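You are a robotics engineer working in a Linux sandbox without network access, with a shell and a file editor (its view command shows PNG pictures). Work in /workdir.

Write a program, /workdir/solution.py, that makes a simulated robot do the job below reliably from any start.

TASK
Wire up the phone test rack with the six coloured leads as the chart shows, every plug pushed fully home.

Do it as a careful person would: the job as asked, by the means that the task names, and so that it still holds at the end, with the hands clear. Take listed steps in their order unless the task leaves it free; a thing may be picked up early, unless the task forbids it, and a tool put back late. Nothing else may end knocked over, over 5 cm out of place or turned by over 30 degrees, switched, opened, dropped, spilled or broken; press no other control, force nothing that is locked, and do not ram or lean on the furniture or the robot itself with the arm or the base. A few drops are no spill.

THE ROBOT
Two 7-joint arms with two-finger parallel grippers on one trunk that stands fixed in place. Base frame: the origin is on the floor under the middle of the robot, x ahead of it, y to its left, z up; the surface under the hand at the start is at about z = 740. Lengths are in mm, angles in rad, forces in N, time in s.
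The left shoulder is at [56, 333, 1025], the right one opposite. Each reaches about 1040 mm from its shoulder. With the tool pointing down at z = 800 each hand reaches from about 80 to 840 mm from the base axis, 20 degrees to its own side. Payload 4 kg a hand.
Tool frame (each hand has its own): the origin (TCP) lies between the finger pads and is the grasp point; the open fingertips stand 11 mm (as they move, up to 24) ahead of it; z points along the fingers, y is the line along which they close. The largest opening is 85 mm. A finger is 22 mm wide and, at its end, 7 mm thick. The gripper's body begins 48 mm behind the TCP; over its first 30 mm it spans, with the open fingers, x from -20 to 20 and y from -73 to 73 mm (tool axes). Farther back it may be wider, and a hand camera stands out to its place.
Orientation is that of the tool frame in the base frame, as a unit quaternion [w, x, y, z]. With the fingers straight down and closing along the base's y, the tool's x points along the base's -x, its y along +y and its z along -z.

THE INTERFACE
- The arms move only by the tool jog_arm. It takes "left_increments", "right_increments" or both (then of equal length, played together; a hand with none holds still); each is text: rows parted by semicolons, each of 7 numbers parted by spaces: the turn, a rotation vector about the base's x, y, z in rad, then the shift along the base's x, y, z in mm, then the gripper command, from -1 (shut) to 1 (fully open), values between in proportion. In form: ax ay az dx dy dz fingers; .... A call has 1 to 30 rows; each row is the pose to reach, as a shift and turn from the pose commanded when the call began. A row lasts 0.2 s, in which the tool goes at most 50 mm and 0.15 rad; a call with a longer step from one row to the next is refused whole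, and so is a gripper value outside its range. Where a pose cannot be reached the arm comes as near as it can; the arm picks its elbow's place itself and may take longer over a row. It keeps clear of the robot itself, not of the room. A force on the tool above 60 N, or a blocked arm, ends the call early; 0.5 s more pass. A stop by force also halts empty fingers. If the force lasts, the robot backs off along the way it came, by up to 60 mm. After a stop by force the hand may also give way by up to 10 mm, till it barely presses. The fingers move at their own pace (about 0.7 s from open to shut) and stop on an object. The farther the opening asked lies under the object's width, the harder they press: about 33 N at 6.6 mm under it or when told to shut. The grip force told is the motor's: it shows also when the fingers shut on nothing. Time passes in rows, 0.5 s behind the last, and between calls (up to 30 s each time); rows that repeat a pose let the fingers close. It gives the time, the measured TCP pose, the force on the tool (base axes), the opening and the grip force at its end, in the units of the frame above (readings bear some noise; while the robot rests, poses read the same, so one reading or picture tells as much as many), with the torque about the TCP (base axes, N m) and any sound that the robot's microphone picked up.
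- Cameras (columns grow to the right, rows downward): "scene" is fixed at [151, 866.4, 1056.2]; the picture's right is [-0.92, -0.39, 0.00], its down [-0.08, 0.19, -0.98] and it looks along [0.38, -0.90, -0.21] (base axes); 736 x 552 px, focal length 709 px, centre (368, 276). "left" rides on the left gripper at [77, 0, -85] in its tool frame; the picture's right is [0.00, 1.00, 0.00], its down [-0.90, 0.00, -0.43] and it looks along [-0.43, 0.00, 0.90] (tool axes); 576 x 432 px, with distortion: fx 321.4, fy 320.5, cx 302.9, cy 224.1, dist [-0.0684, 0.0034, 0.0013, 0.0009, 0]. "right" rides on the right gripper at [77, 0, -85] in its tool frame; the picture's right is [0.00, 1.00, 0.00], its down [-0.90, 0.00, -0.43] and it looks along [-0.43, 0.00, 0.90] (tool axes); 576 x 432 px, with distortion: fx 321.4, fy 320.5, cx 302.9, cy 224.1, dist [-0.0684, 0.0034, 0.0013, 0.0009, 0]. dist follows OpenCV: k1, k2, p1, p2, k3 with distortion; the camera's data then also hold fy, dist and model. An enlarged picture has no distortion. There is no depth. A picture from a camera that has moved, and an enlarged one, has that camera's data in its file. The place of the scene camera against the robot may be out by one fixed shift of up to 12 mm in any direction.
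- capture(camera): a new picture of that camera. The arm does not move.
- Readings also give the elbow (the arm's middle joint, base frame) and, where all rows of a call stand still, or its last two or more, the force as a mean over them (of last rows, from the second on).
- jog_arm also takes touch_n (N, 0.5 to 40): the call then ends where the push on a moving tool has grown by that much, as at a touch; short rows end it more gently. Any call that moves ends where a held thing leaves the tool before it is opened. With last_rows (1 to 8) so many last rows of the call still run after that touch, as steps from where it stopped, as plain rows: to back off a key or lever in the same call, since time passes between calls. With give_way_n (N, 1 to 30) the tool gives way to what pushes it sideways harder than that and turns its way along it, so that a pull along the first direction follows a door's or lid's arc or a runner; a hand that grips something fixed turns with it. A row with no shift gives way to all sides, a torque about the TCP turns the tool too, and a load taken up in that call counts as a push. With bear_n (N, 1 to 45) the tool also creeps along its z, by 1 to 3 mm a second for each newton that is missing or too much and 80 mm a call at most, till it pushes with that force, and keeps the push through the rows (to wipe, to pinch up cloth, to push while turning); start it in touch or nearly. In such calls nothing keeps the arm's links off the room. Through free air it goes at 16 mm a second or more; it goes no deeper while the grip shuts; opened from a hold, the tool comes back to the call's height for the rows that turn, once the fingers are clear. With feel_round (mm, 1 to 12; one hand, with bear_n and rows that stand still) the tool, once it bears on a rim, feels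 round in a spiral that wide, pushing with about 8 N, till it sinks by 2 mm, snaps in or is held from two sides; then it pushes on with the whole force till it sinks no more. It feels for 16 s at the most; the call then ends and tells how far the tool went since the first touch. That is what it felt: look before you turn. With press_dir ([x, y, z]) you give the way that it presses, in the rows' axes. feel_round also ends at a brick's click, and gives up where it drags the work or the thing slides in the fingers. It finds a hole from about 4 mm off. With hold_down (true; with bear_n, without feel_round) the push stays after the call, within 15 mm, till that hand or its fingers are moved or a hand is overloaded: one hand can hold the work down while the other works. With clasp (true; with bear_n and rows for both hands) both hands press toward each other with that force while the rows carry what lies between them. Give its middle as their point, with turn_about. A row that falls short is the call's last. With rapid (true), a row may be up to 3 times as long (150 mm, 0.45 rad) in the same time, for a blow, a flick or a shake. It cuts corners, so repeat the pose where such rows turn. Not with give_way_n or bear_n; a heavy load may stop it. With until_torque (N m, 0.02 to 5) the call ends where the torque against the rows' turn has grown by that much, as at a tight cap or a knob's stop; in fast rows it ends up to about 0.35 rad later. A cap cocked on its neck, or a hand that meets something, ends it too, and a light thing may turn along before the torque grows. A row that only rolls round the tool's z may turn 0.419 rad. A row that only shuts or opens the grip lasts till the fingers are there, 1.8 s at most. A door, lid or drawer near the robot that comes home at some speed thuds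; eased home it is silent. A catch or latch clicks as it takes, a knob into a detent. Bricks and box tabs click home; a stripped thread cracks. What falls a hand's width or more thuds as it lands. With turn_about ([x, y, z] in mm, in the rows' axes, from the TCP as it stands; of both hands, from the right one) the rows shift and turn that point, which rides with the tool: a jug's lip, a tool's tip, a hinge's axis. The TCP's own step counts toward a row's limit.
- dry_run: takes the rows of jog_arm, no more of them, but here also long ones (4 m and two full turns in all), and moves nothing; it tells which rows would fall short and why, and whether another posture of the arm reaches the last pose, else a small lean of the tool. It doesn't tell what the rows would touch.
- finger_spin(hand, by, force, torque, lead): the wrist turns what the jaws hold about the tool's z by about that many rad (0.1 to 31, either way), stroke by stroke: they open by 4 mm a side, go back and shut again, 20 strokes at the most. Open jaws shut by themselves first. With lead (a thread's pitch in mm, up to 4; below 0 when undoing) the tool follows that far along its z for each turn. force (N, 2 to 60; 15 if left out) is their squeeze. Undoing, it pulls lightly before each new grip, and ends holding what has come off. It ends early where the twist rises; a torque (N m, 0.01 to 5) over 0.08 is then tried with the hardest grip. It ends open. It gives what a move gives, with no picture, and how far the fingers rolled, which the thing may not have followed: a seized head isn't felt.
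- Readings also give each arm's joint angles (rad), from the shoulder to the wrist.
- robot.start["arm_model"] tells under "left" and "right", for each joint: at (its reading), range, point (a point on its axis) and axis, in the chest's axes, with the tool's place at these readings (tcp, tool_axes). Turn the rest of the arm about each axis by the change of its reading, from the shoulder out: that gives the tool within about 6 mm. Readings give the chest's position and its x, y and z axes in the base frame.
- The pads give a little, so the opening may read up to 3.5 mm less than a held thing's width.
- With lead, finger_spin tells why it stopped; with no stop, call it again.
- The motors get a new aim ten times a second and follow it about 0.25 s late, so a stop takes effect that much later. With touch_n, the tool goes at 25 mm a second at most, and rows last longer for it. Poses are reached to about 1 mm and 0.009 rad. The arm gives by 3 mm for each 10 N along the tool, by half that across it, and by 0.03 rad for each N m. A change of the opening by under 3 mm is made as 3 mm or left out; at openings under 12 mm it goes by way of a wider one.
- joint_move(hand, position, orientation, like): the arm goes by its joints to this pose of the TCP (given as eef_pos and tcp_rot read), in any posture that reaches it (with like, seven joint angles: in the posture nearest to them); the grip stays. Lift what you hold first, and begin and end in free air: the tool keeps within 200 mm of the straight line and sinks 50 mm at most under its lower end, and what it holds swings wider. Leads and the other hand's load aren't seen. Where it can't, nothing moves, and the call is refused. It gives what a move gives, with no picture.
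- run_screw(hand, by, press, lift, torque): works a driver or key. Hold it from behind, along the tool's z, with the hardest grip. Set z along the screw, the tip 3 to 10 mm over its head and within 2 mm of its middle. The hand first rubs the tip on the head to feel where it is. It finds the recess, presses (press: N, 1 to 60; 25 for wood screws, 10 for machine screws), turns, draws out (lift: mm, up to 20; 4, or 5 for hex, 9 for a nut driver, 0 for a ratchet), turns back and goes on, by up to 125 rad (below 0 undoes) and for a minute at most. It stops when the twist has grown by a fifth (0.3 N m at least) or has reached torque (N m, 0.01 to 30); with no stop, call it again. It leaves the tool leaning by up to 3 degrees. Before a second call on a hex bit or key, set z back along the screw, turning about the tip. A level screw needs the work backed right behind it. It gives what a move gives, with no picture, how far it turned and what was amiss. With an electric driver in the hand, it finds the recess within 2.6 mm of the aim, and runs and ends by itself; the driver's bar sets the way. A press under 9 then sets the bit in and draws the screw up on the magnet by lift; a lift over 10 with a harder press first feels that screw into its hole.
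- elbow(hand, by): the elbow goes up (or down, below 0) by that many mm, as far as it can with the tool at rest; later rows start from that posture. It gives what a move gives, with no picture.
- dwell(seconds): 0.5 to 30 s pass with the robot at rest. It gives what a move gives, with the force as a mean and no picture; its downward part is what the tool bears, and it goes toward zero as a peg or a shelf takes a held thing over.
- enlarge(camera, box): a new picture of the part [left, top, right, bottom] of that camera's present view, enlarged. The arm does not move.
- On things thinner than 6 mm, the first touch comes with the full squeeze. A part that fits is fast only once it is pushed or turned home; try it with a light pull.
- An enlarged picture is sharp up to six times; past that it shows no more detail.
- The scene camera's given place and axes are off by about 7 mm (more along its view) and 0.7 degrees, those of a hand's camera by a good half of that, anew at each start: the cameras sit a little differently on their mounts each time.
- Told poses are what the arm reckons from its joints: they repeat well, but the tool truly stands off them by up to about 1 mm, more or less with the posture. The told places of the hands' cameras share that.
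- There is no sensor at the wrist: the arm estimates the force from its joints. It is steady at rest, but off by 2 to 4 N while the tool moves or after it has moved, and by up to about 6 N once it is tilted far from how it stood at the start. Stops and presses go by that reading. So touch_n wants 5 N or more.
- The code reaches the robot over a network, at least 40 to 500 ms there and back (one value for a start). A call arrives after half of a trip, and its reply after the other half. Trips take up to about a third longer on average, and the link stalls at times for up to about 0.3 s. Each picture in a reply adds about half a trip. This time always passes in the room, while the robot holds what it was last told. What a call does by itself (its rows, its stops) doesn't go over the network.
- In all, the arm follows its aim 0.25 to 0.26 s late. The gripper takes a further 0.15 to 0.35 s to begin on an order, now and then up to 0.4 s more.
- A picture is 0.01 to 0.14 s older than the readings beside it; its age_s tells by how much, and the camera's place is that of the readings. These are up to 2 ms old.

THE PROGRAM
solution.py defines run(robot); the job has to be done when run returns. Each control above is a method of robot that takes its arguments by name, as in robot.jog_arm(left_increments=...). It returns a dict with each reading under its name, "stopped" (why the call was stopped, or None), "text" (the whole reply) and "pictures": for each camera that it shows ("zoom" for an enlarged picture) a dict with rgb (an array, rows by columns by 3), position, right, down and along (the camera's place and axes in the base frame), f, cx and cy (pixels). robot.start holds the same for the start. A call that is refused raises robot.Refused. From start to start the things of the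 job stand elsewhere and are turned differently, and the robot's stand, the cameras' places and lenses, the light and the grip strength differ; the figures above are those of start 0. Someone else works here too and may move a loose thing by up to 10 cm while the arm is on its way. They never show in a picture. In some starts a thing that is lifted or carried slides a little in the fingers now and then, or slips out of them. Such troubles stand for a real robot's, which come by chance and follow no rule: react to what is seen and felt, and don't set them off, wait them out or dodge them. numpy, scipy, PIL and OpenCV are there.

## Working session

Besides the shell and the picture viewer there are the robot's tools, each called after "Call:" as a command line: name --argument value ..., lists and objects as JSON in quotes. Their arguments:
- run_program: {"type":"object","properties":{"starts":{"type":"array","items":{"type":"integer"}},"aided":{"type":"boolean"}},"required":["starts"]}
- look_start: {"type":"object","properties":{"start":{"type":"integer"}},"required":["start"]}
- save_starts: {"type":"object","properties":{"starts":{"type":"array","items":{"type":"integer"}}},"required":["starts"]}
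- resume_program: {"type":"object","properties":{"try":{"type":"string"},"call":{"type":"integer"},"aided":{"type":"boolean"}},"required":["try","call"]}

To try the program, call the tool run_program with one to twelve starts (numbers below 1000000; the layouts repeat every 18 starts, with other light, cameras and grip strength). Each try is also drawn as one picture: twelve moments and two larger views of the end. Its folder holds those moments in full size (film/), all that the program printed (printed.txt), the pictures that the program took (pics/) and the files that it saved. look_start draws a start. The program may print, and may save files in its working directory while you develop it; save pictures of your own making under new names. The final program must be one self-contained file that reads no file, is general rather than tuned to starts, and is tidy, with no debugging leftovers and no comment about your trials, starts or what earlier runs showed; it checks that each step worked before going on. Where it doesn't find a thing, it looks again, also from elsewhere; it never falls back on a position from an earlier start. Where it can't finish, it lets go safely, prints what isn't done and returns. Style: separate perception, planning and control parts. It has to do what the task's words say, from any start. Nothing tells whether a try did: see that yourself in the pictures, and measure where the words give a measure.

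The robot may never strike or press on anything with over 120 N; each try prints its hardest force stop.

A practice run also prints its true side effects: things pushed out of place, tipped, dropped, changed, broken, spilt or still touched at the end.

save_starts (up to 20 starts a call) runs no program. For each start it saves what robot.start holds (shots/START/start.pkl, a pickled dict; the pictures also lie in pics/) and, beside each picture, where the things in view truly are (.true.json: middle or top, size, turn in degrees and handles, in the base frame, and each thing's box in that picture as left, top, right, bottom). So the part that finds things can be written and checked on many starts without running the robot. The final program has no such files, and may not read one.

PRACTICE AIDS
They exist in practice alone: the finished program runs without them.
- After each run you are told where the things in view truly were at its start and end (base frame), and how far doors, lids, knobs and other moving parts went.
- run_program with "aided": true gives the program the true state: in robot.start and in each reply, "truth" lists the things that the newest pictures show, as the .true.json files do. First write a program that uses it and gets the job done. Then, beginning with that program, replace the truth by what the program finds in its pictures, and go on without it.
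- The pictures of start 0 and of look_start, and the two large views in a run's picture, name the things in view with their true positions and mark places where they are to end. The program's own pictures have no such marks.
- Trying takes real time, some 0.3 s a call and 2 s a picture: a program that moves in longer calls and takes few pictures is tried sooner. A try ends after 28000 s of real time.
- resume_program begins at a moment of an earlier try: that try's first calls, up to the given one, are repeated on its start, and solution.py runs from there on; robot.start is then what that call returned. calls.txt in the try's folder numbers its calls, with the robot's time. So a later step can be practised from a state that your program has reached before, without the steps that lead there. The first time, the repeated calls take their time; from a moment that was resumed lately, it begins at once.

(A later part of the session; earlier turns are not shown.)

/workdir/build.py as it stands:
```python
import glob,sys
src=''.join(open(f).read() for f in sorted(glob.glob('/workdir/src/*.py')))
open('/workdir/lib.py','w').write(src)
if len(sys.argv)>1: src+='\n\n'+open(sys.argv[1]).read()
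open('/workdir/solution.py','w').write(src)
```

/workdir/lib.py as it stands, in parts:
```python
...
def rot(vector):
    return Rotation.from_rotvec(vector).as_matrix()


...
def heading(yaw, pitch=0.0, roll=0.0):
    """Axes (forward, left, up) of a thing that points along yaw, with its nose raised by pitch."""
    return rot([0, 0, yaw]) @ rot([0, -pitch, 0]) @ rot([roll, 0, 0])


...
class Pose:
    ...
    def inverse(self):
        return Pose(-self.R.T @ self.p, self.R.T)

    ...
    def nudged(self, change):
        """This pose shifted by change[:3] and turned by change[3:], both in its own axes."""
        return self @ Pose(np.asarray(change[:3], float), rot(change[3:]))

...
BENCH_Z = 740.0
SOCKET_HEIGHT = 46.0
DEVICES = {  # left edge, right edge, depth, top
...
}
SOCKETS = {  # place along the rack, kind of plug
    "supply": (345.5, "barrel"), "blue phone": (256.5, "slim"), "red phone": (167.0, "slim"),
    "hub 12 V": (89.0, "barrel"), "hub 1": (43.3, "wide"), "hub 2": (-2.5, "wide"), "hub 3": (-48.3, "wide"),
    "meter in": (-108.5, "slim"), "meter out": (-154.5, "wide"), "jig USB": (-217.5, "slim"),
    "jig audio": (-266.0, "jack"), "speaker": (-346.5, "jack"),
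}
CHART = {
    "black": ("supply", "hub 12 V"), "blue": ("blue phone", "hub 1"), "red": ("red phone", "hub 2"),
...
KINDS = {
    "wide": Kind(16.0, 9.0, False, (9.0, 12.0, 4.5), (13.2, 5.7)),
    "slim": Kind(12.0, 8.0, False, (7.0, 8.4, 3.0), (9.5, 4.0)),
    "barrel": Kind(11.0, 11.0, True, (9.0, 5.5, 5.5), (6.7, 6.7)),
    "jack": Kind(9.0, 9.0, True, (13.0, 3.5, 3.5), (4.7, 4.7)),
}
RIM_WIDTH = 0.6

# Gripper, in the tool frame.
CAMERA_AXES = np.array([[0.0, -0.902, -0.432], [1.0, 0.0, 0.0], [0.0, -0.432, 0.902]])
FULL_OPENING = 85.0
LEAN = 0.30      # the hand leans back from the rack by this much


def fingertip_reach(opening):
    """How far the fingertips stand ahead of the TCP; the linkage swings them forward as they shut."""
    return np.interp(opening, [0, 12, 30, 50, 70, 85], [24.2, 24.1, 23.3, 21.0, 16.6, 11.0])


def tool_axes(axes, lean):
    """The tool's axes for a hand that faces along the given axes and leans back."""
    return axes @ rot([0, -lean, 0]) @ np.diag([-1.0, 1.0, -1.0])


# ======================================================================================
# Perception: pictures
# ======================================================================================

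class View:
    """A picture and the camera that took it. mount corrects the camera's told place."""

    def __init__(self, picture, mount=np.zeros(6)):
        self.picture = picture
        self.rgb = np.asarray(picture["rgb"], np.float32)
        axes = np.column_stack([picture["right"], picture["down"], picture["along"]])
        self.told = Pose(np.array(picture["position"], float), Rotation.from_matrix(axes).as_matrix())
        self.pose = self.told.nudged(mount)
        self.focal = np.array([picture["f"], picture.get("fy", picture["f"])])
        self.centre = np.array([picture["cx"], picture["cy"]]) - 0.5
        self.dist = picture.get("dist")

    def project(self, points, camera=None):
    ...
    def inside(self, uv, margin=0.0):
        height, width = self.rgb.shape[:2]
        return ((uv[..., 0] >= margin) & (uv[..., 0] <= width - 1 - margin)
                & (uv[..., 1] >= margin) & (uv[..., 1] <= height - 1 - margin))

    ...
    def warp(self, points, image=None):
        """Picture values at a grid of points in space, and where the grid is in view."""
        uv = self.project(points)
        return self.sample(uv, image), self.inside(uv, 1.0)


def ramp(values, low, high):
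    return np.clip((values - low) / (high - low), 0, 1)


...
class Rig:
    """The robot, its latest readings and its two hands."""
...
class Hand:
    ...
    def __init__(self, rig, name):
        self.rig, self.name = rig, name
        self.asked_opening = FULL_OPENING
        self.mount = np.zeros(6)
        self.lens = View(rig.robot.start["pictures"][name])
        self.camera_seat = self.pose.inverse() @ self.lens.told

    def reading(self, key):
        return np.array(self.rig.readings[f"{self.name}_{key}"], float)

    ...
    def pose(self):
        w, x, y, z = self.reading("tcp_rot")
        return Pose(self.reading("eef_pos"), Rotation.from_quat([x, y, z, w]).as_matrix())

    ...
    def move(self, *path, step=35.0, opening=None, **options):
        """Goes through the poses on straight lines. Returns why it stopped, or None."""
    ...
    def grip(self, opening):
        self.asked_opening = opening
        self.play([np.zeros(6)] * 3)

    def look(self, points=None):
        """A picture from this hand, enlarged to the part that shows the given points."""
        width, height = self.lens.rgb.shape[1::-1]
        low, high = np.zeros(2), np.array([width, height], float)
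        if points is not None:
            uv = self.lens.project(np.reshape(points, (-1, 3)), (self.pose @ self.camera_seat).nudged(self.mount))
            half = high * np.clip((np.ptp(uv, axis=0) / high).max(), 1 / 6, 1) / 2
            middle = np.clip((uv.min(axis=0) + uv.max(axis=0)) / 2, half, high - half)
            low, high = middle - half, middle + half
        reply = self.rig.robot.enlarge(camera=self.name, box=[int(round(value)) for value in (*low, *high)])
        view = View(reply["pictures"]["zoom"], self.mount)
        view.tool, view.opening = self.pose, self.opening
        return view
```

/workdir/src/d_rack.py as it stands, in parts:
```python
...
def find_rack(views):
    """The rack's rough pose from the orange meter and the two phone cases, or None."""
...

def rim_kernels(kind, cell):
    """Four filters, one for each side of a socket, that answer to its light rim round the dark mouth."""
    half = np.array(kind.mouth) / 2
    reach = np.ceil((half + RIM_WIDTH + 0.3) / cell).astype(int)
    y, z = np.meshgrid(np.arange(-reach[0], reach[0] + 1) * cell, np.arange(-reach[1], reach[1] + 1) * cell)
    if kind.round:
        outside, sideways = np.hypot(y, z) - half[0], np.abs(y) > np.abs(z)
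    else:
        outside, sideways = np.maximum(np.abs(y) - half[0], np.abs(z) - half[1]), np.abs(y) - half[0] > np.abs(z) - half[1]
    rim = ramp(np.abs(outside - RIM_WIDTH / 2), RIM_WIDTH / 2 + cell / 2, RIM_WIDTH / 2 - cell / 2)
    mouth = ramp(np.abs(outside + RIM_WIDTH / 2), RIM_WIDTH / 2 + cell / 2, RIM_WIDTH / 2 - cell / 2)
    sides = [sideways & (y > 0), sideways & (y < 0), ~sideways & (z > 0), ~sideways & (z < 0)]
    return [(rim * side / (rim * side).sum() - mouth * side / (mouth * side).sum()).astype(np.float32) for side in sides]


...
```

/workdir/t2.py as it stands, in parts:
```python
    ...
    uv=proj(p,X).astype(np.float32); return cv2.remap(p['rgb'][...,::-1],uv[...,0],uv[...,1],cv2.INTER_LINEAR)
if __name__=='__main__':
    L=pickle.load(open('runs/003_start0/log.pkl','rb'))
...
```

View /workdir/v/a.png

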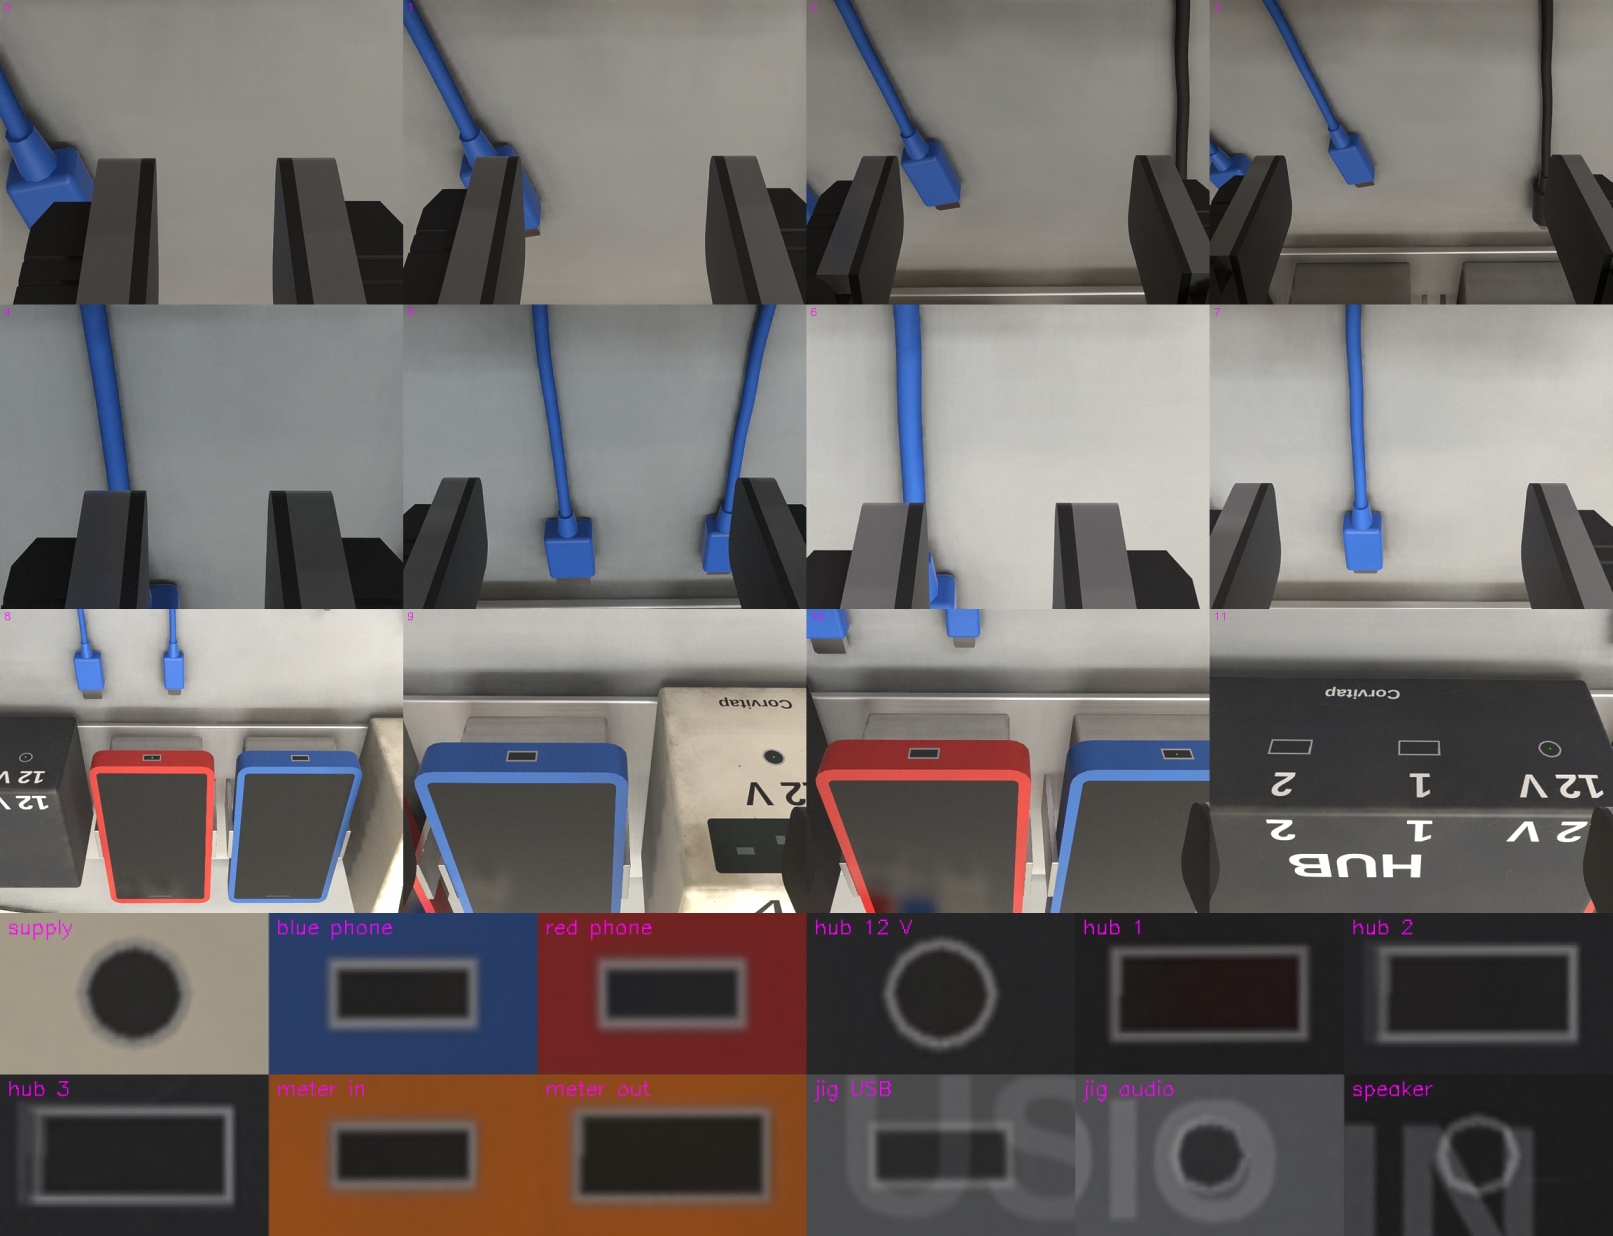

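```bash
cd /workdir; python3 - <<'EOF'
s=open('src/d_rack.py').read()
s=s[:s.index('\ndef rim_kernels')]
s+='''
def socket_fit(view, rack, place, kind, reach, cell):
    """How well (0 to 1) a dark mouth in a light rim on a plain face explains the picture, for each offset
    of up to reach (sideways, upwards) from place in the rack's front plane."""
    half = np.array(kind.mouth) / 2
    size = np.ceil((half + RIM_WIDTH + 1.6) / cell).astype(int)
    y, z = np.meshgrid(np.arange(-size[0], size[0] + 1) * cell, np.arange(-size[1], size[1] + 1) * cell)
    outside = np.hypot(y, z) - half[0] if kind.round else np.maximum(np.abs(y) - half[0], np.abs(z) - half[1])
    count = size + np.round(np.array(reach) / cell).astype(int)
    y, z = np.meshgrid(np.arange(-count[0], count[0] + 1) * cell, np.arange(-count[1], count[1] + 1) * cell)
    points = rack(place + np.stack([0 * y, y, z], -1))
    patch, seen = view.warp(points)
    pixels = view.project(points[count[1]:count[1] + 2, count[0]:count[0] + 2])
    blur = 0.8 / np.linalg.norm([pixels[0, 1] - pixels[0, 0], pixels[1, 0] - pixels[0, 0]], axis=1)
    mouth, framed = (cv2.GaussianBlur(ramp(outside - edge, cell / 2, -cell / 2), (0, 0), blur[0], sigmaY=blur[1])
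                     for edge in (0.0, RIM_WIDTH))
    basis, scales = np.linalg.qr(np.stack([np.ones(mouth.size), framed.ravel(), mouth.ravel()], 1))
    basis = (basis * np.sign(np.diag(scales))).T.reshape(3, *mouth.shape).astype(np.float32)
    explained = spread = darkness = 0.0
    for channel in cv2.split(patch - patch.mean(axis=(0, 1))):
        level, frame, hole = (cv2.matchTemplate(channel, part, cv2.TM_CCORR) for part in basis)
        explained = explained + frame ** 2 + hole ** 2
        spread = spread + cv2.matchTemplate(channel ** 2, np.ones_like(basis[0]), cv2.TM_CCORR) - level ** 2
        darkness = darkness - hole
    whole = cv2.matchTemplate(seen.astype(np.float32), np.ones_like(basis[0]), cv2.TM_CCORR) > mouth.size - 0.5
    return explained / (spread + 6.0 * mouth.size) * whole * (darkness > 1.5 * np.sqrt(mouth.size))


def peak_offset(response, cell):
    """The offset of a response's peak from its middle, as (columns, rows), to a fraction of a cell."""
    i, j = np.unravel_index(response[1:-1, 1:-1].argmax(), np.subtract(response.shape, 2))
    near = response[i:i + 3, j:j + 3]
    fine = [(line[0] - line[2]) / (2 * min(line[0] - 2 * line[1] + line[2], -1e-9)) for line in (near[1], near[:, 1])]
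    return (np.array([j + 1, i + 1]) + np.clip(fine, -1, 1) - (np.array(response.shape[::-1]) - 1) / 2) * cell


def find_socket(view, rack, name, place, reach):
    """Where the picture shows the socket in the rack's front plane (rack frame), or None."""
    kind = KINDS[SOCKETS[name][1]]
    if not view.inside(view.project(rack(place)), -100):
        return None
    for cell, span in ((0.25, reach), (0.08, (0.5, 0.5))):
        fit = socket_fit(view, rack, place, kind, span, cell)
        if fit.max() < 0.55:
            return None
        place = place + np.r_[0.0, peak_offset(fit, cell)]
    view.fit = fit.max()
    return place

'''
open('src/d_rack.py','w').write(s)
s=open('src/b_model.py').read()
s=s.replace('(13.2, 5.7)','(13.3, 5.8)').replace('(9.5, 4.0)','(9.7, 3.7)').replace('(6.7, 6.7)','(6.7, 6.7)').replace('(4.7, 4.7)','(4.6, 4.6)')
open('src/b_model.py','w').write(s)
EOF
python3 build.py; cat > t5.py <<'EOF'
from lib import *
import pickle,time,sys
ALL={}
np.set_printoptions(suppress=True,linewidth=200)
for st in (0,2,5,14):
    log=pickle.load(open(f'runs/006_start{st}/log.pkl','rb'))
    R={}
    for e in log:
        v=View(e['pic']); rack=Pose(*e['rack'])
        if e['kind']=='sock':
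            e['found']={}
            for k,(y,_) in SOCKETS.items():
                p=find_socket(v,rack,k,np.array([0,y,0.]),(16,22))
                if p is not None: e['found'][k]=v.project(rack(p)); R.setdefault(k,[]).append(f'{p[1]-y:.0f},{p[2]:.0f}:{v.fit*100:.0f}')
    print(st)
    for k in SOCKETS: print('  ',k,' '.join(R.get(k,[])))
    ALL[st]=log
pickle.dump(ALL,open('cal.pkl','wb'))
EOF
python3 t5.py
```

```text
0
   supply 1,-2:98
   blue phone -1,-2:91 2,-2:92 0,-2:93 0,-3:94 -0,-2:91 0,-3:95 0,-2:92 0,-2:94 -0,-2:94
   red phone -0,-1:94 1,-2:94 1,-3:96 1,-1:92 1,-2:95 2,-1:95 1,-1:95 1,-2:95
   hub 12 V 3,-1:89 2,-2:83
   hub 1 2,-1:87
   hub 2 4,-1:86 0,-0:93
   hub 3 1,-1:94 1,0:93
   meter in 0,-1:97 0,-0:97 -1,0:97 1,0:97 0,0:96 -0,0:97 1,0:97 0,-1:97 1,0:97
   meter out -0,-0:98 0,0:98 0,0:98 0,0:97 -0,1:98 1,0:98 -0,-1:98 1,0:98
   jig USB -1,-0:95 -0,0:97 -0,0:97 -0,1:94 -1,1:97 0,0:97 -1,-0:97 0,1:96
   jig audio -0,0:95 1,0:96
   speaker 1,0:94
2
   supply 3,-4:98
   blue phone 0,-4:90 -3,-3:90 1,-2:84 1,-7:80 3,-3:86 -1,-2:90 1,-3:87 0,-4:87
   red phone -3,-3:91 -4,-1:90 -3,1:93 -3,-4:88 -2,-1:90 -4,-1:93 -3,-1:91 -3,-2:92
   hub 12 V -2,-1:92 1,0:93
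   hub 1 -1,1:88
   hub 2 -1,1:91 1,0:88
   hub 3 3,-1:91 1,1:94
   meter in 1,-0:97 0,2:97 -0,2:96 0,1:98 1,2:96 -0,1:97 1,2:97 -0,1:97 1,1:97
   meter out 1,1:98 -0,2:98 0,1:98 0,4:97 -1,2:97 1,3:97 -1,2:97 1,2:98
   jig USB 1,2:97 1,3:94 0,1:96 1,6:91 -1,3:96 2,3:93 -1,3:96 2,2:95
   jig audio 2,2:97 0,4:95
   speaker 2,5:95
5
   supply 2,-0:99
   blue phone 2,-2:96 -1,-0:96 2,-1:96 1,1:97 2,-3:94 4,-2:95 -0,1:97 2,0:96 1,-2:96
   red phone 0,-2:96 -1,-1:95 -1,1:96 -1,-3:94 0,-2:94 -2,1:96 -1,0:96 -1,-3:95
   hub 12 V 1,-2:96 3,-1:96
   hub 1 1,-1:88
   hub 2 1,-1:89 -4,-4:58
   hub 3 -2,-4:72
   meter in -4,-4:92 -3,-4:90 -4,-1:93 -4,-8:89 -3,-2:94 -5,-5:90 -3,-5:92 -4,-3:91
   meter out -6,-4:90 -6,-4:85 -6,-1:91 -6,-7:85 -4,-2:87 -7,-5:86 -5,-5:87 -6,-3:89
   jig USB -7,-4:87 -9,-4:87 -8,-1:91 -9,-7:84 -7,-2:91 -10,-5:87 -7,-5:89 -9,-3:88
   jig audio -8,-4:88 -4,-3:87
   speaker -7,-3:78
14
   supply 8,-2:99
   blue phone 5,-4:92 1,-3:81 8,-4:84 6,2:93 6,-9:82 9,-2:91 4,-4:83 8,-5:90 6,-4:86
   red phone 1,-5:90 1,-4:77 2,2:89 -1,-11:75 4,-3:89 -3,-4:79 2,-6:84 -1,-4:83
   hub 12 V -1,-5:89 9,-7:62
   hub 1 
   hub 2 
   hub 3 
   meter in 8,-17:95 10,-16:85 -2,-16:82 8,-7:92 15,-14:91 4,-17:84 15,-18:90 5,-16:86
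   meter out 5,-18:93 5,-17:81 5,-8:88 11,-15:87 -1,-18:81 10,-19:86 0,-17:83
   jig USB 1,-20:95 -3,-18:82 0,-8:90 5,-17:87 -9,-19:85 4,-20:85 -6,-18:86
   jig audio -2,-21:96 9,-19:86
   speaker 
```

```bash
cd /workdir; cat > t6.py <<'EOF'
from lib import *
import pickle
np.set_printoptions(suppress=True,linewidth=200,precision=2)
ALL=pickle.load(open('cal.pkl','rb'))
names=list(SOCKETS)
def solve(E,free_f,free_s):
    rack0=Pose(*E[0]['rack']); V=[View(e['pic']) for e in E]
    def res(x):
        rack=rack0.nudged([*x[6:9],0,0,x[9]]); out=[]
        for e,v in zip(E,V):
            cam=v.told.nudged(x[:6])
            for k,uv in e['found'].items():
                X=rack([0,SOCKETS[k][0]+x[11+names.index(k)],0]); d=np.linalg.norm(X-cam.p)
                q=(v.project(X,cam)-v.centre)*(1+x[10])+v.centre
                out+=list((q-uv)/v.focal*d/0.2)
        return np.r_[out,x[:3]/8,x[3:6]/0.02,x[10]/(0.05 if free_f else 1e-6),x[11:]/(3 if free_s else 1e-3)]
    r=least_squares(res,np.zeros(23),loss='soft_l1',x_scale='jac'); x=r.x
    return x,np.sqrt(np.mean(r.fun[:-19]**2))*0.2,rack0.nudged([*x[6:9],0,0,x[9]])
if __name__=='__main__':
  for st,log in ALL.items():
    for h in ('left','right'):
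        E=[e for e in log if e['hand']==h and e['kind']=='sock']
        for ff in (0,1):
            x,rms,rack=solve(E,ff,1)
            print(st,h,ff,'rms %.2f'%rms,x[:3],np.degrees(x[3:6]),'f%.4f'%x[10],rack.p,'%.2f'%np.degrees(rack.yaw),x[11:].round(1) if ff else '')
EOF
python3 t6.py
```

```text
0 left 0 rms 0.10 [-3.13  0.78 -4.74] [0.02 0.47 0.15] f-0.0000 [572.98  86.68 785.36] 0.14 
0 left 1 rms 0.10 [-3.15  0.82 -4.23] [0.03 0.47 0.15] f-0.0022 [572.96  86.66 785.37] 0.14 [ 0.4 -0.8 -1.5  0.6  0.2  0.9  0.   0.   0.   0.   0.   0. ]
0 right 0 rms 0.10 [ 0.54 -0.09  4.08] [-0.07  0.18  0.1 ] f0.0000 [573.05  87.65 784.71] 0.06 
0 right 1 rms 0.10 [ 0.53 -0.12  3.71] [-0.08  0.18  0.1 ] f0.0016 [573.05  87.65 784.7 ] 0.06 [ 0.   0.  -0.   0.   0.  -0.6  0.2 -0.4 -0.4 -0.1  0.3  1. ]
2 left 0 rms 0.09 [-1.12 -2.52  4.99] [-0.18 -0.11 -0.03] f0.0000 [473.63 -14.42 784.44] 0.01 
2 left 1 rms 0.09 [-1.11 -2.55  4.53] [-0.19 -0.12 -0.03] f0.0021 [473.65 -14.41 784.44] 0.02 [ 0.3 -0.9 -1.4  0.6  0.3  1.   0.   0.   0.   0.   0.   0. ]
2 right 0 rms 0.06 [ 0.49 -2.42  4.66] [-0.5  -0.37  0.03] f0.0000 [474.04 -12.49 784.54] -0.05 
2 right 1 rms 0.06 [ 0.49 -2.45  4.27] [-0.51 -0.37  0.03] f0.0017 [474.04 -12.49 784.54] -0.05 [-0.  -0.   0.   0.   0.  -0.3  0.4 -0.4 -0.4 -0.3  0.2  0.8]
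5 left 0 rms 0.07 [-3.27 -2.58  2.19] [-0.22 -0.35  0.07] f0.0000 [ 624.24 -113.42  785.73] -0.06 
5 left 1 rms 0.07 [-3.25 -2.61  1.63] [-0.23 -0.35  0.07] f0.0026 [ 624.27 -113.41  785.72] -0.06 [-0.  -1.1 -1.4  0.7  0.5  1.3  0.   0.   0.   0.   0.   0. ]
5 right 0 rms 0.14 [3.5  0.2  5.61] [ 0.07  0.08 -0.  ] f0.0000 [ 624.61 -111.48  784.29] 0.12 
5 right 1 rms 0.14 [3.53 0.18 5.21] [ 0.07  0.07 -0.01] f0.0019 [ 624.62 -111.5   784.28] 0.12 [-0.  -0.   0.  -0.   0.  -0.6  0.5 -0.3 -0.3 -0.3  0.3  0.7]
14 left 0 rms 0.22 [ 2.25 -1.34  5.97] [0.25 0.19 0.45] f-0.0000 [674.43 -13.79 785.5 ] -0.03 
14 left 1 rms 0.22 [ 2.25 -1.33  6.3 ] [0.25 0.19 0.46] f-0.0016 [674.41 -13.8  785.51] -0.03 [ 0.3 -0.5 -0.8  1.   0.   0.   0.   0.   0.   0.   0.   0. ]
14 right 0 rms 0.10 [4.39 1.68 0.29] [ 0.09 -0.18  0.01] f0.0000 [674.27 -12.1  784.72] -0.00 
14 right 1 rms 0.10 [ 4.41  1.67 -0.15] [ 0.09 -0.18  0.01] f0.0022 [674.28 -12.09 784.71] 0.00 [-0.  -0.   0.  -0.   0.  -0.  -0.  -0.2 -0.2 -0.1  0.5  0. ]
```

```bash
cd /workdir; cat > t7.py <<'EOF'
from lib import *
import pickle
from t6 import solve,ALL,names
np.set_printoptions(suppress=True,linewidth=200,precision=2)
G=[]
for st,log in ALL.items():
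    for h in ('left','right'):
        E=[e for e in log if e['hand']==h and e['kind']=='sock']
        x,rms,rack=solve(E,0,1); fits={}
        for e in E:
            v=View(e['pic'],x[:6]); e['found']={}
            for k,(y,_) in SOCKETS.items():
                p=find_socket(v,rack,k,np.array([0,y,0.]),(4,4))
                if p is not None: e['found'][k]=v.project(rack(p)); fits.setdefault(k,[]).append(round(v.fit*100))
                elif v.inside(v.project(rack([0,y,0])),35): fits.setdefault(k,[]).append(0)
        print(st,h,{k:min(v) for k,v in fits.items()})
        G.append((st,h,E,[View(e['pic']) for e in E],rack,x))
def res(z):
    out=[];lay=z[:12];dep=z[12:24];ht=z[24:36]
    for g,(st,h,E,V,rack0,_) in enumerate(G):
        x=z[36+g*10:46+g*10]; rack=rack0.nudged([*x[6:9],0,0,x[9]])
        for e,v in zip(E,V):
            cam=v.told.nudged(x[:6])
            for k,uv in e['found'].items():
                i=names.index(k);X=rack([dep[i],SOCKETS[k][0]+lay[i],ht[i]]); d=np.linalg.norm(X-cam.p)
                out+=list((v.project(X,cam)-uv)/v.focal*d/0.2)
    return np.r_[out,lay/30,dep/0.1,ht/1]
z0=np.r_[np.zeros(36),np.concatenate([np.r_[g[5][:6],0,0,0,0] for g in G])]
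r=least_squares(res,z0,loss='soft_l1',x_scale='jac',max_nfev=12);z=r.x
print(np.array([SOCKETS[k][0] for k in names])+z[:12]);print(z[12:24],z[24:36],np.sqrt(np.mean(r.fun**2))*.2)
M={}
for g,(st,h,E,V,rack0,_) in enumerate(G):
    x=z[36+g*10:46+g*10]; M[st,h]=x[:6]; rk=rack0.nudged([*x[6:9],0,0,x[9]])
    # finger tips
    s=''
    for e in [e for e in ALL[st] if e['hand']==h and e['kind']=='finger']:
        v=View(e['pic'],x[:6]); T=Pose(*e['tool']); w=e['w']
        y,zz=np.meshgrid(np.arange(-w/2-12,w/2+12,.05),np.arange(5,32,.05))
        im=np.log(v.warp(T(np.stack([0*y+11,y,zz],-1)))[0].mean(2)+10); im=cv2.GaussianBlur(im,(0,0),2)
        tips=[];outs=[]
        for sg in (-1,1):
            col=im[:,np.abs(y[0]-sg*(w/2+4))<1.5].mean(1); d=np.gradient(col); d[np.abs(zz[:,0]-fingertip_reach(w))>7]=0; zt=zz[d.argmax(),0]; tips.append(zt)
            row=im[np.abs(zz[:,0]-(zt-2.5))<1].mean(0); d=np.gradient(row)*sg; d[np.abs(y[0]-sg*(w/2+7))>2.5]=0; outs.append(y[0,d.argmax()])
        s+=f' | w{w:.0f} z {tips[0]:.1f} {tips[1]:.1f} mid {np.mean(outs):.2f} t {(outs[1]-outs[0]-w)/2:.2f}'
    print(st,h[0],rk.p.round(1),'%.2f'%np.degrees(rk.yaw),s)
pickle.dump(M,open('mounts.pkl','wb'))
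EOF
python3 t7.py
```

```text
0 left {'blue phone': 92, 'red phone': 94, 'hub 12 V': 91, 'supply': 99, 'hub 1': 93, 'hub 2': 93}
0 right {'hub 3': 95, 'meter in': 96, 'meter out': 97, 'jig USB': 94, 'jig audio': 95, 'speaker': 95, 'hub 2': 95}
2 left {'blue phone': 0, 'red phone': 93, 'hub 12 V': 91, 'supply': 99, 'hub 1': 94, 'hub 2': 95}
2 right {'hub 3': 96, 'meter in': 96, 'meter out': 97, 'jig USB': 96, 'jig audio': 96, 'speaker': 96, 'hub 2': 97}
5 left {'blue phone': 95, 'red phone': 96, 'hub 12 V': 95, 'supply': 99, 'hub 1': 96, 'hub 2': 96}
5 right {'hub 3': 83, 'meter in': 93, 'meter out': 93, 'jig USB': 89, 'jig audio': 90, 'speaker': 90, 'hub 2': 89}
14 left {'blue phone': 94, 'red phone': 95, 'hub 12 V': 94, 'supply': 99, 'hub 1': 96, 'hub 2': 96}
14 right {'meter in': 96, 'meter out': 98, 'jig USB': 96, 'jig audio': 97, 'speaker': 97, 'hub 2': 97, 'hub 3': 97}
[ 345.28  255.2   165.18   89.22   43.18   -2.32  -47.11 -108.08 -154.08 -216.98 -264.95 -344.74]
[ 0.01  0.03 -0.05 -0.03 -0.    0.36 -0.01 -0.05  0.02  0.03 -0.03  0.  ] [ 0.11  0.06  0.02 -0.03 -0.13 -0.56 -0.12 -0.03  0.01  0.01  0.11  0.18] 0.13375967376791348
0 l [573.3  87.  785.3] 0.21  | w14 z 20.7 20.8 mid -0.77 t 6.58 | w30 z 24.3 20.1 mid 0.48 t 5.43 | w50 z 17.2 17.4 mid 0.65 t 8.10 | w70 z 12.5 12.6 mid -0.83 t 6.82
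0 r [573.2  87.1 784.8] -0.01  | w14 z 22.9 22.9 mid -0.40 t 6.85 | w30 z 22.1 21.7 mid -0.40 t 6.90 | w50 z 19.5 19.6 mid -0.40 t 6.90 | w70 z 14.8 14.7 mid -0.40 t 7.10
2 l [473.9 -14.1 784.4] 0.09  | w14 z 21.8 22.3 mid -1.20 t 6.60 | w30 z 21.5 21.6 mid -1.20 t 6.75 | w50 z 18.8 19.0 mid -1.20 t 6.75 | w70 z 14.1 14.2 mid -1.18 t 6.77
2 r [474.2 -13.2 784.5] -0.12  | w14 z 21.2 21.2 mid -0.25 t 6.50 | w30 z 20.4 19.9 mid 0.40 t 7.20 | w50 z 17.8 17.7 mid -0.23 t 6.47 | w70 z 13.2 13.1 mid -0.28 t 6.42
5 l [ 624.4 -113.2  785.7] 0.00  | w14 z 20.3 20.2 mid 0.13 t 6.48 | w30 z 19.6 19.3 mid 0.10 t 6.50 | w50 z 16.9 16.7 mid 0.17 t 6.47 | w70 z 12.4 11.9 mid 0.12 t 6.32
5 r [ 624.8 -112.1  784.3] 0.08  | w14 z 21.0 21.1 mid 0.53 t 6.43 | w30 z 25.8 20.0 mid 0.70 t 6.20 | w50 z 17.8 17.9 mid 0.55 t 6.20 | w70 z 13.1 13.9 mid 0.57 t 6.07
14 l [674.5 -13.1 785.5] -0.02  | w14 z 20.1 19.7 mid 0.03 t 6.33 | w30 z 19.5 18.8 mid -0.05 t 6.20 | w50 z 17.1 16.1 mid -0.15 t 6.25 | w70 z 12.6 11.4 mid -0.25 t 6.15
14 r [674.5 -12.6 784.6] -0.07  | w14 z 20.9 20.9 mid 0.63 t 6.88 | w30 z 20.2 20.1 mid 0.25 t 6.45 | w50 z 17.7 17.5 mid 0.25 t 6.35 | w70 z 13.1 12.8 mid 0.22 t 6.27
```

```bash
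cd /workdir; python3 - <<'EOF'
s=open('src/b_model.py').read()
a=s.index('SOCKETS = {'); b=s.index('CHART = {')
s=s[:a]+'''SOCKETS = {  # place along the rack, kind of plug
    "supply": (345.3, "barrel"), "blue phone": (255.2, "slim"), "red phone": (165.2, "slim"),
    "hub 12 V": (89.2, "barrel"), "hub 1": (43.1, "wide"), "hub 2": (-2.0, "wide"), "hub 3": (-47.1, "wide"),
    "meter in": (-108.1, "slim"), "meter out": (-154.1, "wide"), "jig USB": (-217.0, "slim"),
    "jig audio": (-265.0, "jack"), "speaker": (-344.8, "jack"),
}
'''+s[b:]
s=s[:s.index('# Gripper, in the tool frame.')]
s=s.replace('SOCKET_HEIGHT = 46.0','SOCKET_HEIGHT = 45.0')
s=s.replace('RIM_WIDTH = 0.6\n','''RIM_WIDTH = 0.6
BODY_LENGTH = 24.0
SLEEVE_END = -33.0      # the tapered sleeve runs from the body's back to here
CORD_RADIUS = 1.8


def socket_place(name):
    return np.array([0.0, SOCKETS[name][0], 0.0])


def socket_kind(name):
    return KINDS[SOCKETS[name][1]]


def ring(x, radius):
    angles = np.linspace(0, 2 * np.pi, 32, endpoint=False)
    return np.column_stack([np.full(32, x), radius * np.cos(angles), radius * np.sin(angles)])


def plug_parts(kind):
    """Corner points of a plug's convex parts: its body, its sleeve and the first of its cord."""
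    edge = 1.2
    if kind.round:
        radius = kind.width / 2
        body = np.vstack([ring(0, radius)] + [ring(edge - BODY_LENGTH - edge * np.sin(a), radius - edge + edge * np.cos(a))
                                              for a in np.linspace(0, np.pi / 2, 4)])
    else:
        ball = np.vstack([ring(edge * np.sin(a), edge * np.cos(a))[::2] for a in np.linspace(-np.pi / 2, np.pi / 2, 9)])
        half = np.array([BODY_LENGTH, kind.width, kind.height]) / 2
        body = ball + np.where(ball >= 0, 1, -1) * (half - edge) - [half[0], 0, 0]
    sleeve = np.vstack([ring(-BODY_LENGTH, 3.2), ring(SLEEVE_END, 2.4)])
    cord = np.vstack([ring(SLEEVE_END + 1, CORD_RADIUS + 0.3), ring(SLEEVE_END - 12, CORD_RADIUS + 1.5)])
    return body, sleeve, cord

''')
s+='''# The gripper, in the tool frame.
FULL_OPENING = 85.0
FINGER_WIDTH = 22.0
FINGER_THICKNESS = 6.5
WRIST_SETBACK = 310.0
LEAN = 0.30      # the hand leans back from the rack by this much


def fingertip_reach(opening):
    """How far the fingertips stand ahead of the TCP; the linkage swings them forward as they shut."""
    return np.interp(opening, [0, 14, 30, 50, 70, 85], [24.1, 24.0, 23.3, 20.8, 16.2, 11.0])


def finger_corner(side, opening):
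    """The outer corner of a finger's rounded tip, as it shows in the hand camera."""
    return np.array([FINGER_WIDTH / 2, side * (opening / 2 + FINGER_THICKNESS), fingertip_reach(opening) - 2.9])


def tool_axes(axes, lean):
    """The tool's axes for a hand that faces along the given axes and leans back."""
    return axes @ rot([0, -lean, 0]) @ np.diag([-1.0, 1.0, -1.0])

'''
open('src/b_model.py','w').write(s)
s=open('src/d_rack.py').read()
s=s.replace("    kind = KINDS[SOCKETS[name][1]]\n    if not view","    kind = socket_kind(name)\n    if not view").replace("    view.fit = fit.max()\n","").replace("fit.max() < 0.55","fit.max() < 0.65")
s+='''
def find_finger_corners(view):
    """Pixel places of the two fingertips' outer corners against the lighter bench, or None."""
    cell, corners = 0.1, {}
    y, z = np.meshgrid(np.arange(-70, 71) * cell, np.arange(-60, 61) * cell)

    def step(inside, outside):
        return (outside / outside.sum() - inside / inside.sum()).astype(np.float32)

    edges = [step((abs(y - at) < 1) & (z < 0) & (z > -1), (abs(y - at) < 1) & (z > 0) & (z < 1)) for at in (-1.5, -3.5, -5.5)]
    edges += [step((abs(z - at) < 1) & (y < 0) & (y > -0.5), (abs(z - at) < 1) & (y > 0) & (y < 0.5)) for at in (-2, -4)]
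    for side in (-1, 1):
        expected = finger_corner(side, view.opening)
        y, z = np.meshgrid(np.arange(-150, 151) * cell, np.arange(-210, 211) * cell)
        patch, _ = view.warp(view.tool(expected + np.stack([0 * y, side * y, z], -1)))
        steps = np.array([cv2.matchTemplate(np.log(patch.mean(axis=2) + 10), edge, cv2.TM_CCORR) for edge in edges])
        score = steps.mean(axis=0) * (steps.min(axis=0) > 0.12)
        if score.max() == 0:
            return None
        outward, ahead = peak_offset(score, cell)
        corners[side] = view.project(view.tool(expected + [0, side * outward, ahead]))
    return corners


def fit_mount_and_rack(sightings, rack, mount):
    """The camera's true seat and the rack's pose that agree best with what was seen.

    A sighting is (view, pixel place, point, in_rack): a socket in the rack's frame, or a fingertip in the tool's.
    Returns the mount, the rack and the largest miss in mm.
    """
    def moved(x):
        return rack.nudged([*x[6:9], 0, 0, x[9]])

    def misses(x):
        found, rows = moved(x), []
        for view, uv, point, in_rack in sightings:
            camera, place = view.told.nudged(x[:6]), (found if in_rack else view.tool)(point)
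            rows.append((view.project(place, camera) - uv) / view.focal * np.linalg.norm(place - camera.p))
        return np.ravel(rows)

    def cost(x):
        return np.r_[misses(x) / 0.15, x[:3] / 5, x[3:6] / 0.008, (moved(x).p[2] - BENCH_Z - SOCKET_HEIGHT) / 3,
                     x[6:8] / 30, x[9] / 0.03]

    x = least_squares(cost, np.r_[mount, np.zeros(4)], loss="soft_l1", f_scale=2.0, x_scale="jac").x
    return x[:6], moved(x), np.abs(misses(x)).max()

'''
open('src/d_rack.py','w').write(s)
s=open('src/p_control.py').read()
s=s.replace("view.tool, view.opening = self.pose, self.opening","view.tool, view.opening = view.told @ self.camera_seat.inverse(), self.opening")
s=s.replace("        self.mount = np.zeros(6)\n","        self.mount = np.zeros(6)\n        self.rack = None\n")
s+='''    def go(self, place, lean=LEAN, yaw=0.0, **options):
        """Takes the TCP straight to a place in the rack's frame."""
        return self.move(self.rack @ Pose(np.array(place, float), tool_axes(heading(yaw), lean)), **options)


PARKING = {"left": 345.0, "right": -320.0}
CALIBRATION_SPOTS = {"left": (45.0, 300.0), "right": (-100.0, -290.0)}


def park(hand):
    hand.go([0, PARKING[hand.name], 170], lean=0.0)


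def calibrate(hand):
    """Finds how the hand's camera sits and where this arm reckons the rack to be. Returns whether it did."""
    inner, outer = CALIBRATION_SPOTS[hand.name]
    sightings = []
    hand.asked_opening = 50.0
    for shift in (0, 30, -30):
        hand.go([-110, inner + shift, 105])
        hand.grip(50.0)
        view = hand.look(hand.pose([finger_corner(side, 76.0) + [0, 0, 5] for side in (-1, 1)]))
        corners = find_finger_corners(view)
        if corners:
            sightings += [(view, uv, finger_corner(side, view.opening), False) for side, uv in corners.items()]
            break
    else:
        return False
    hand.asked_opening = FULL_OPENING
    reach, sockets_seen = (25, 30), 0
    for back, along, up, half in ((-110, inner, 110, 110), (-45, inner, 65, 80), (-45, outer, 65, 85)):
        hand.go([back, along, up])
        view = hand.look(hand.rack([[0, along - half, 0], [0, along + half, 0]]))
        for name in SOCKETS:
            place = find_socket(view, hand.rack, name, socket_place(name), reach)
            if place is not None:
                sightings.append((view, view.project(hand.rack(place)), socket_place(name), True))
                sockets_seen += 1
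        hand.mount, hand.rack, miss = fit_mount_and_rack(sightings, hand.rack, hand.mount)
        if sockets_seen >= 2:
            reach = (8, 8)
    hand.cal = (sockets_seen, miss)
    return sockets_seen >= 6 and miss < 0.8


def look_down(hand, back, along, half_width):
    """A picture from straight above a place on the bench (rack frame)."""
    hand.go([back + 50, along, 135], lean=-0.25, opening=FULL_OPENING)
    return hand.look(hand.rack([[back, along + side * half_width, -SOCKET_HEIGHT] for side in (-1, 1)]))

'''
open('src/p_control.py','w').write(s)
EOF
cat > dev_sur.py <<'EOF'
import pickle
def run(robot):
    rig=Rig(robot); log=[]; out=open('dbg.txt','w'); np.set_printoptions(suppress=True,precision=2,linewidth=200)
    rack=find_rack([View(robot.start['pictures'][c]) for c in ('left','right')])
    L,R=rig.hands['left'],rig.hands['right']
    for h in (L,R): h.rack=rack; park(h)
    def keep(h,kind,v): log.append(dict(hand=h.name,kind=kind,pic=v.picture,mount=h.mount,rack=(h.rack.p,h.rack.R)))
    for h,us in ((L,(290,80)),(R,(-290,-80))):
        ok=calibrate(h)
        print(h.name,ok,h.cal,h.mount[:3],np.degrees(h.mount[3:]),h.rack.p,np.degrees(h.rack.yaw),file=out)
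        for u in us:
            keep(h,'survey',look_down(h,-125,u,190)); print('   ',h.reading('elbow')-h.rack.p,h.reading('joint angles'),rig.readings['stopped'],file=out)
        s=1 if h is L else -1
        h.go([-60,s*440,60]); h.go([-60,s*440,-10],opening=12); h.grip(12); h.go([-60,s*440,-14])
        h.go([-60,s*440,-26],step=0.7,touch_n=5)
        print('   touch',h.name,(h.rack.inverse()(h.pose([11,0,24])))[2].round(2),h.pose([11,0,24])[2].round(2),h.reading('elbow')-h.rack.p,rig.readings['stopped'][:30],file=out)
        h.go([-60,s*440,60]); park(h)
    pickle.dump(log,open('log.pkl','wb')); out.close()
EOF
python3 build.py dev_sur.py; cat > t8.py <<'EOF'
from lib import *
import pickle
ALL=pickle.load(open('cal.pkl','rb')); M=pickle.load(open('mounts.pkl','rb'))
for st,log in ALL.items():
  for e in log:
    if e['kind']=='finger' and 45<e['w']<55:
        v=View(e['pic']); v.tool=Pose(*e['tool']); v.opening=e['w']; c=find_finger_corners(v)
        v2=View(e['pic'],M[st,e['hand']])
        print(st,e['hand'],c and [(c[s]-v2.project(v.tool(finger_corner(s,e['w'])))).round(1) for s in c])
EOF
python3 t8.py
```

```text
0 left [array([-7.,  2.]), array([4.9, 1.7])]
0 right [array([-2.7, -6.6]), array([-2.8, -6.7])]
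2 left [array([-9. , -4.1]), array([-9.4, -4.9])]
2 right [array([-1.6,  0.1]), array([-2.1,  0.6])]
5 left [array([-0.3,  4.1]), array([3.1, 4.9])]
5 right [array([6. , 0.8]), array([1.9, 0.3])]
14 left [array([-0.6,  3.4]), array([0.5, 7.9])]
14 right [array([2.4, 1.1]), array([1.3, 1.7])]
```

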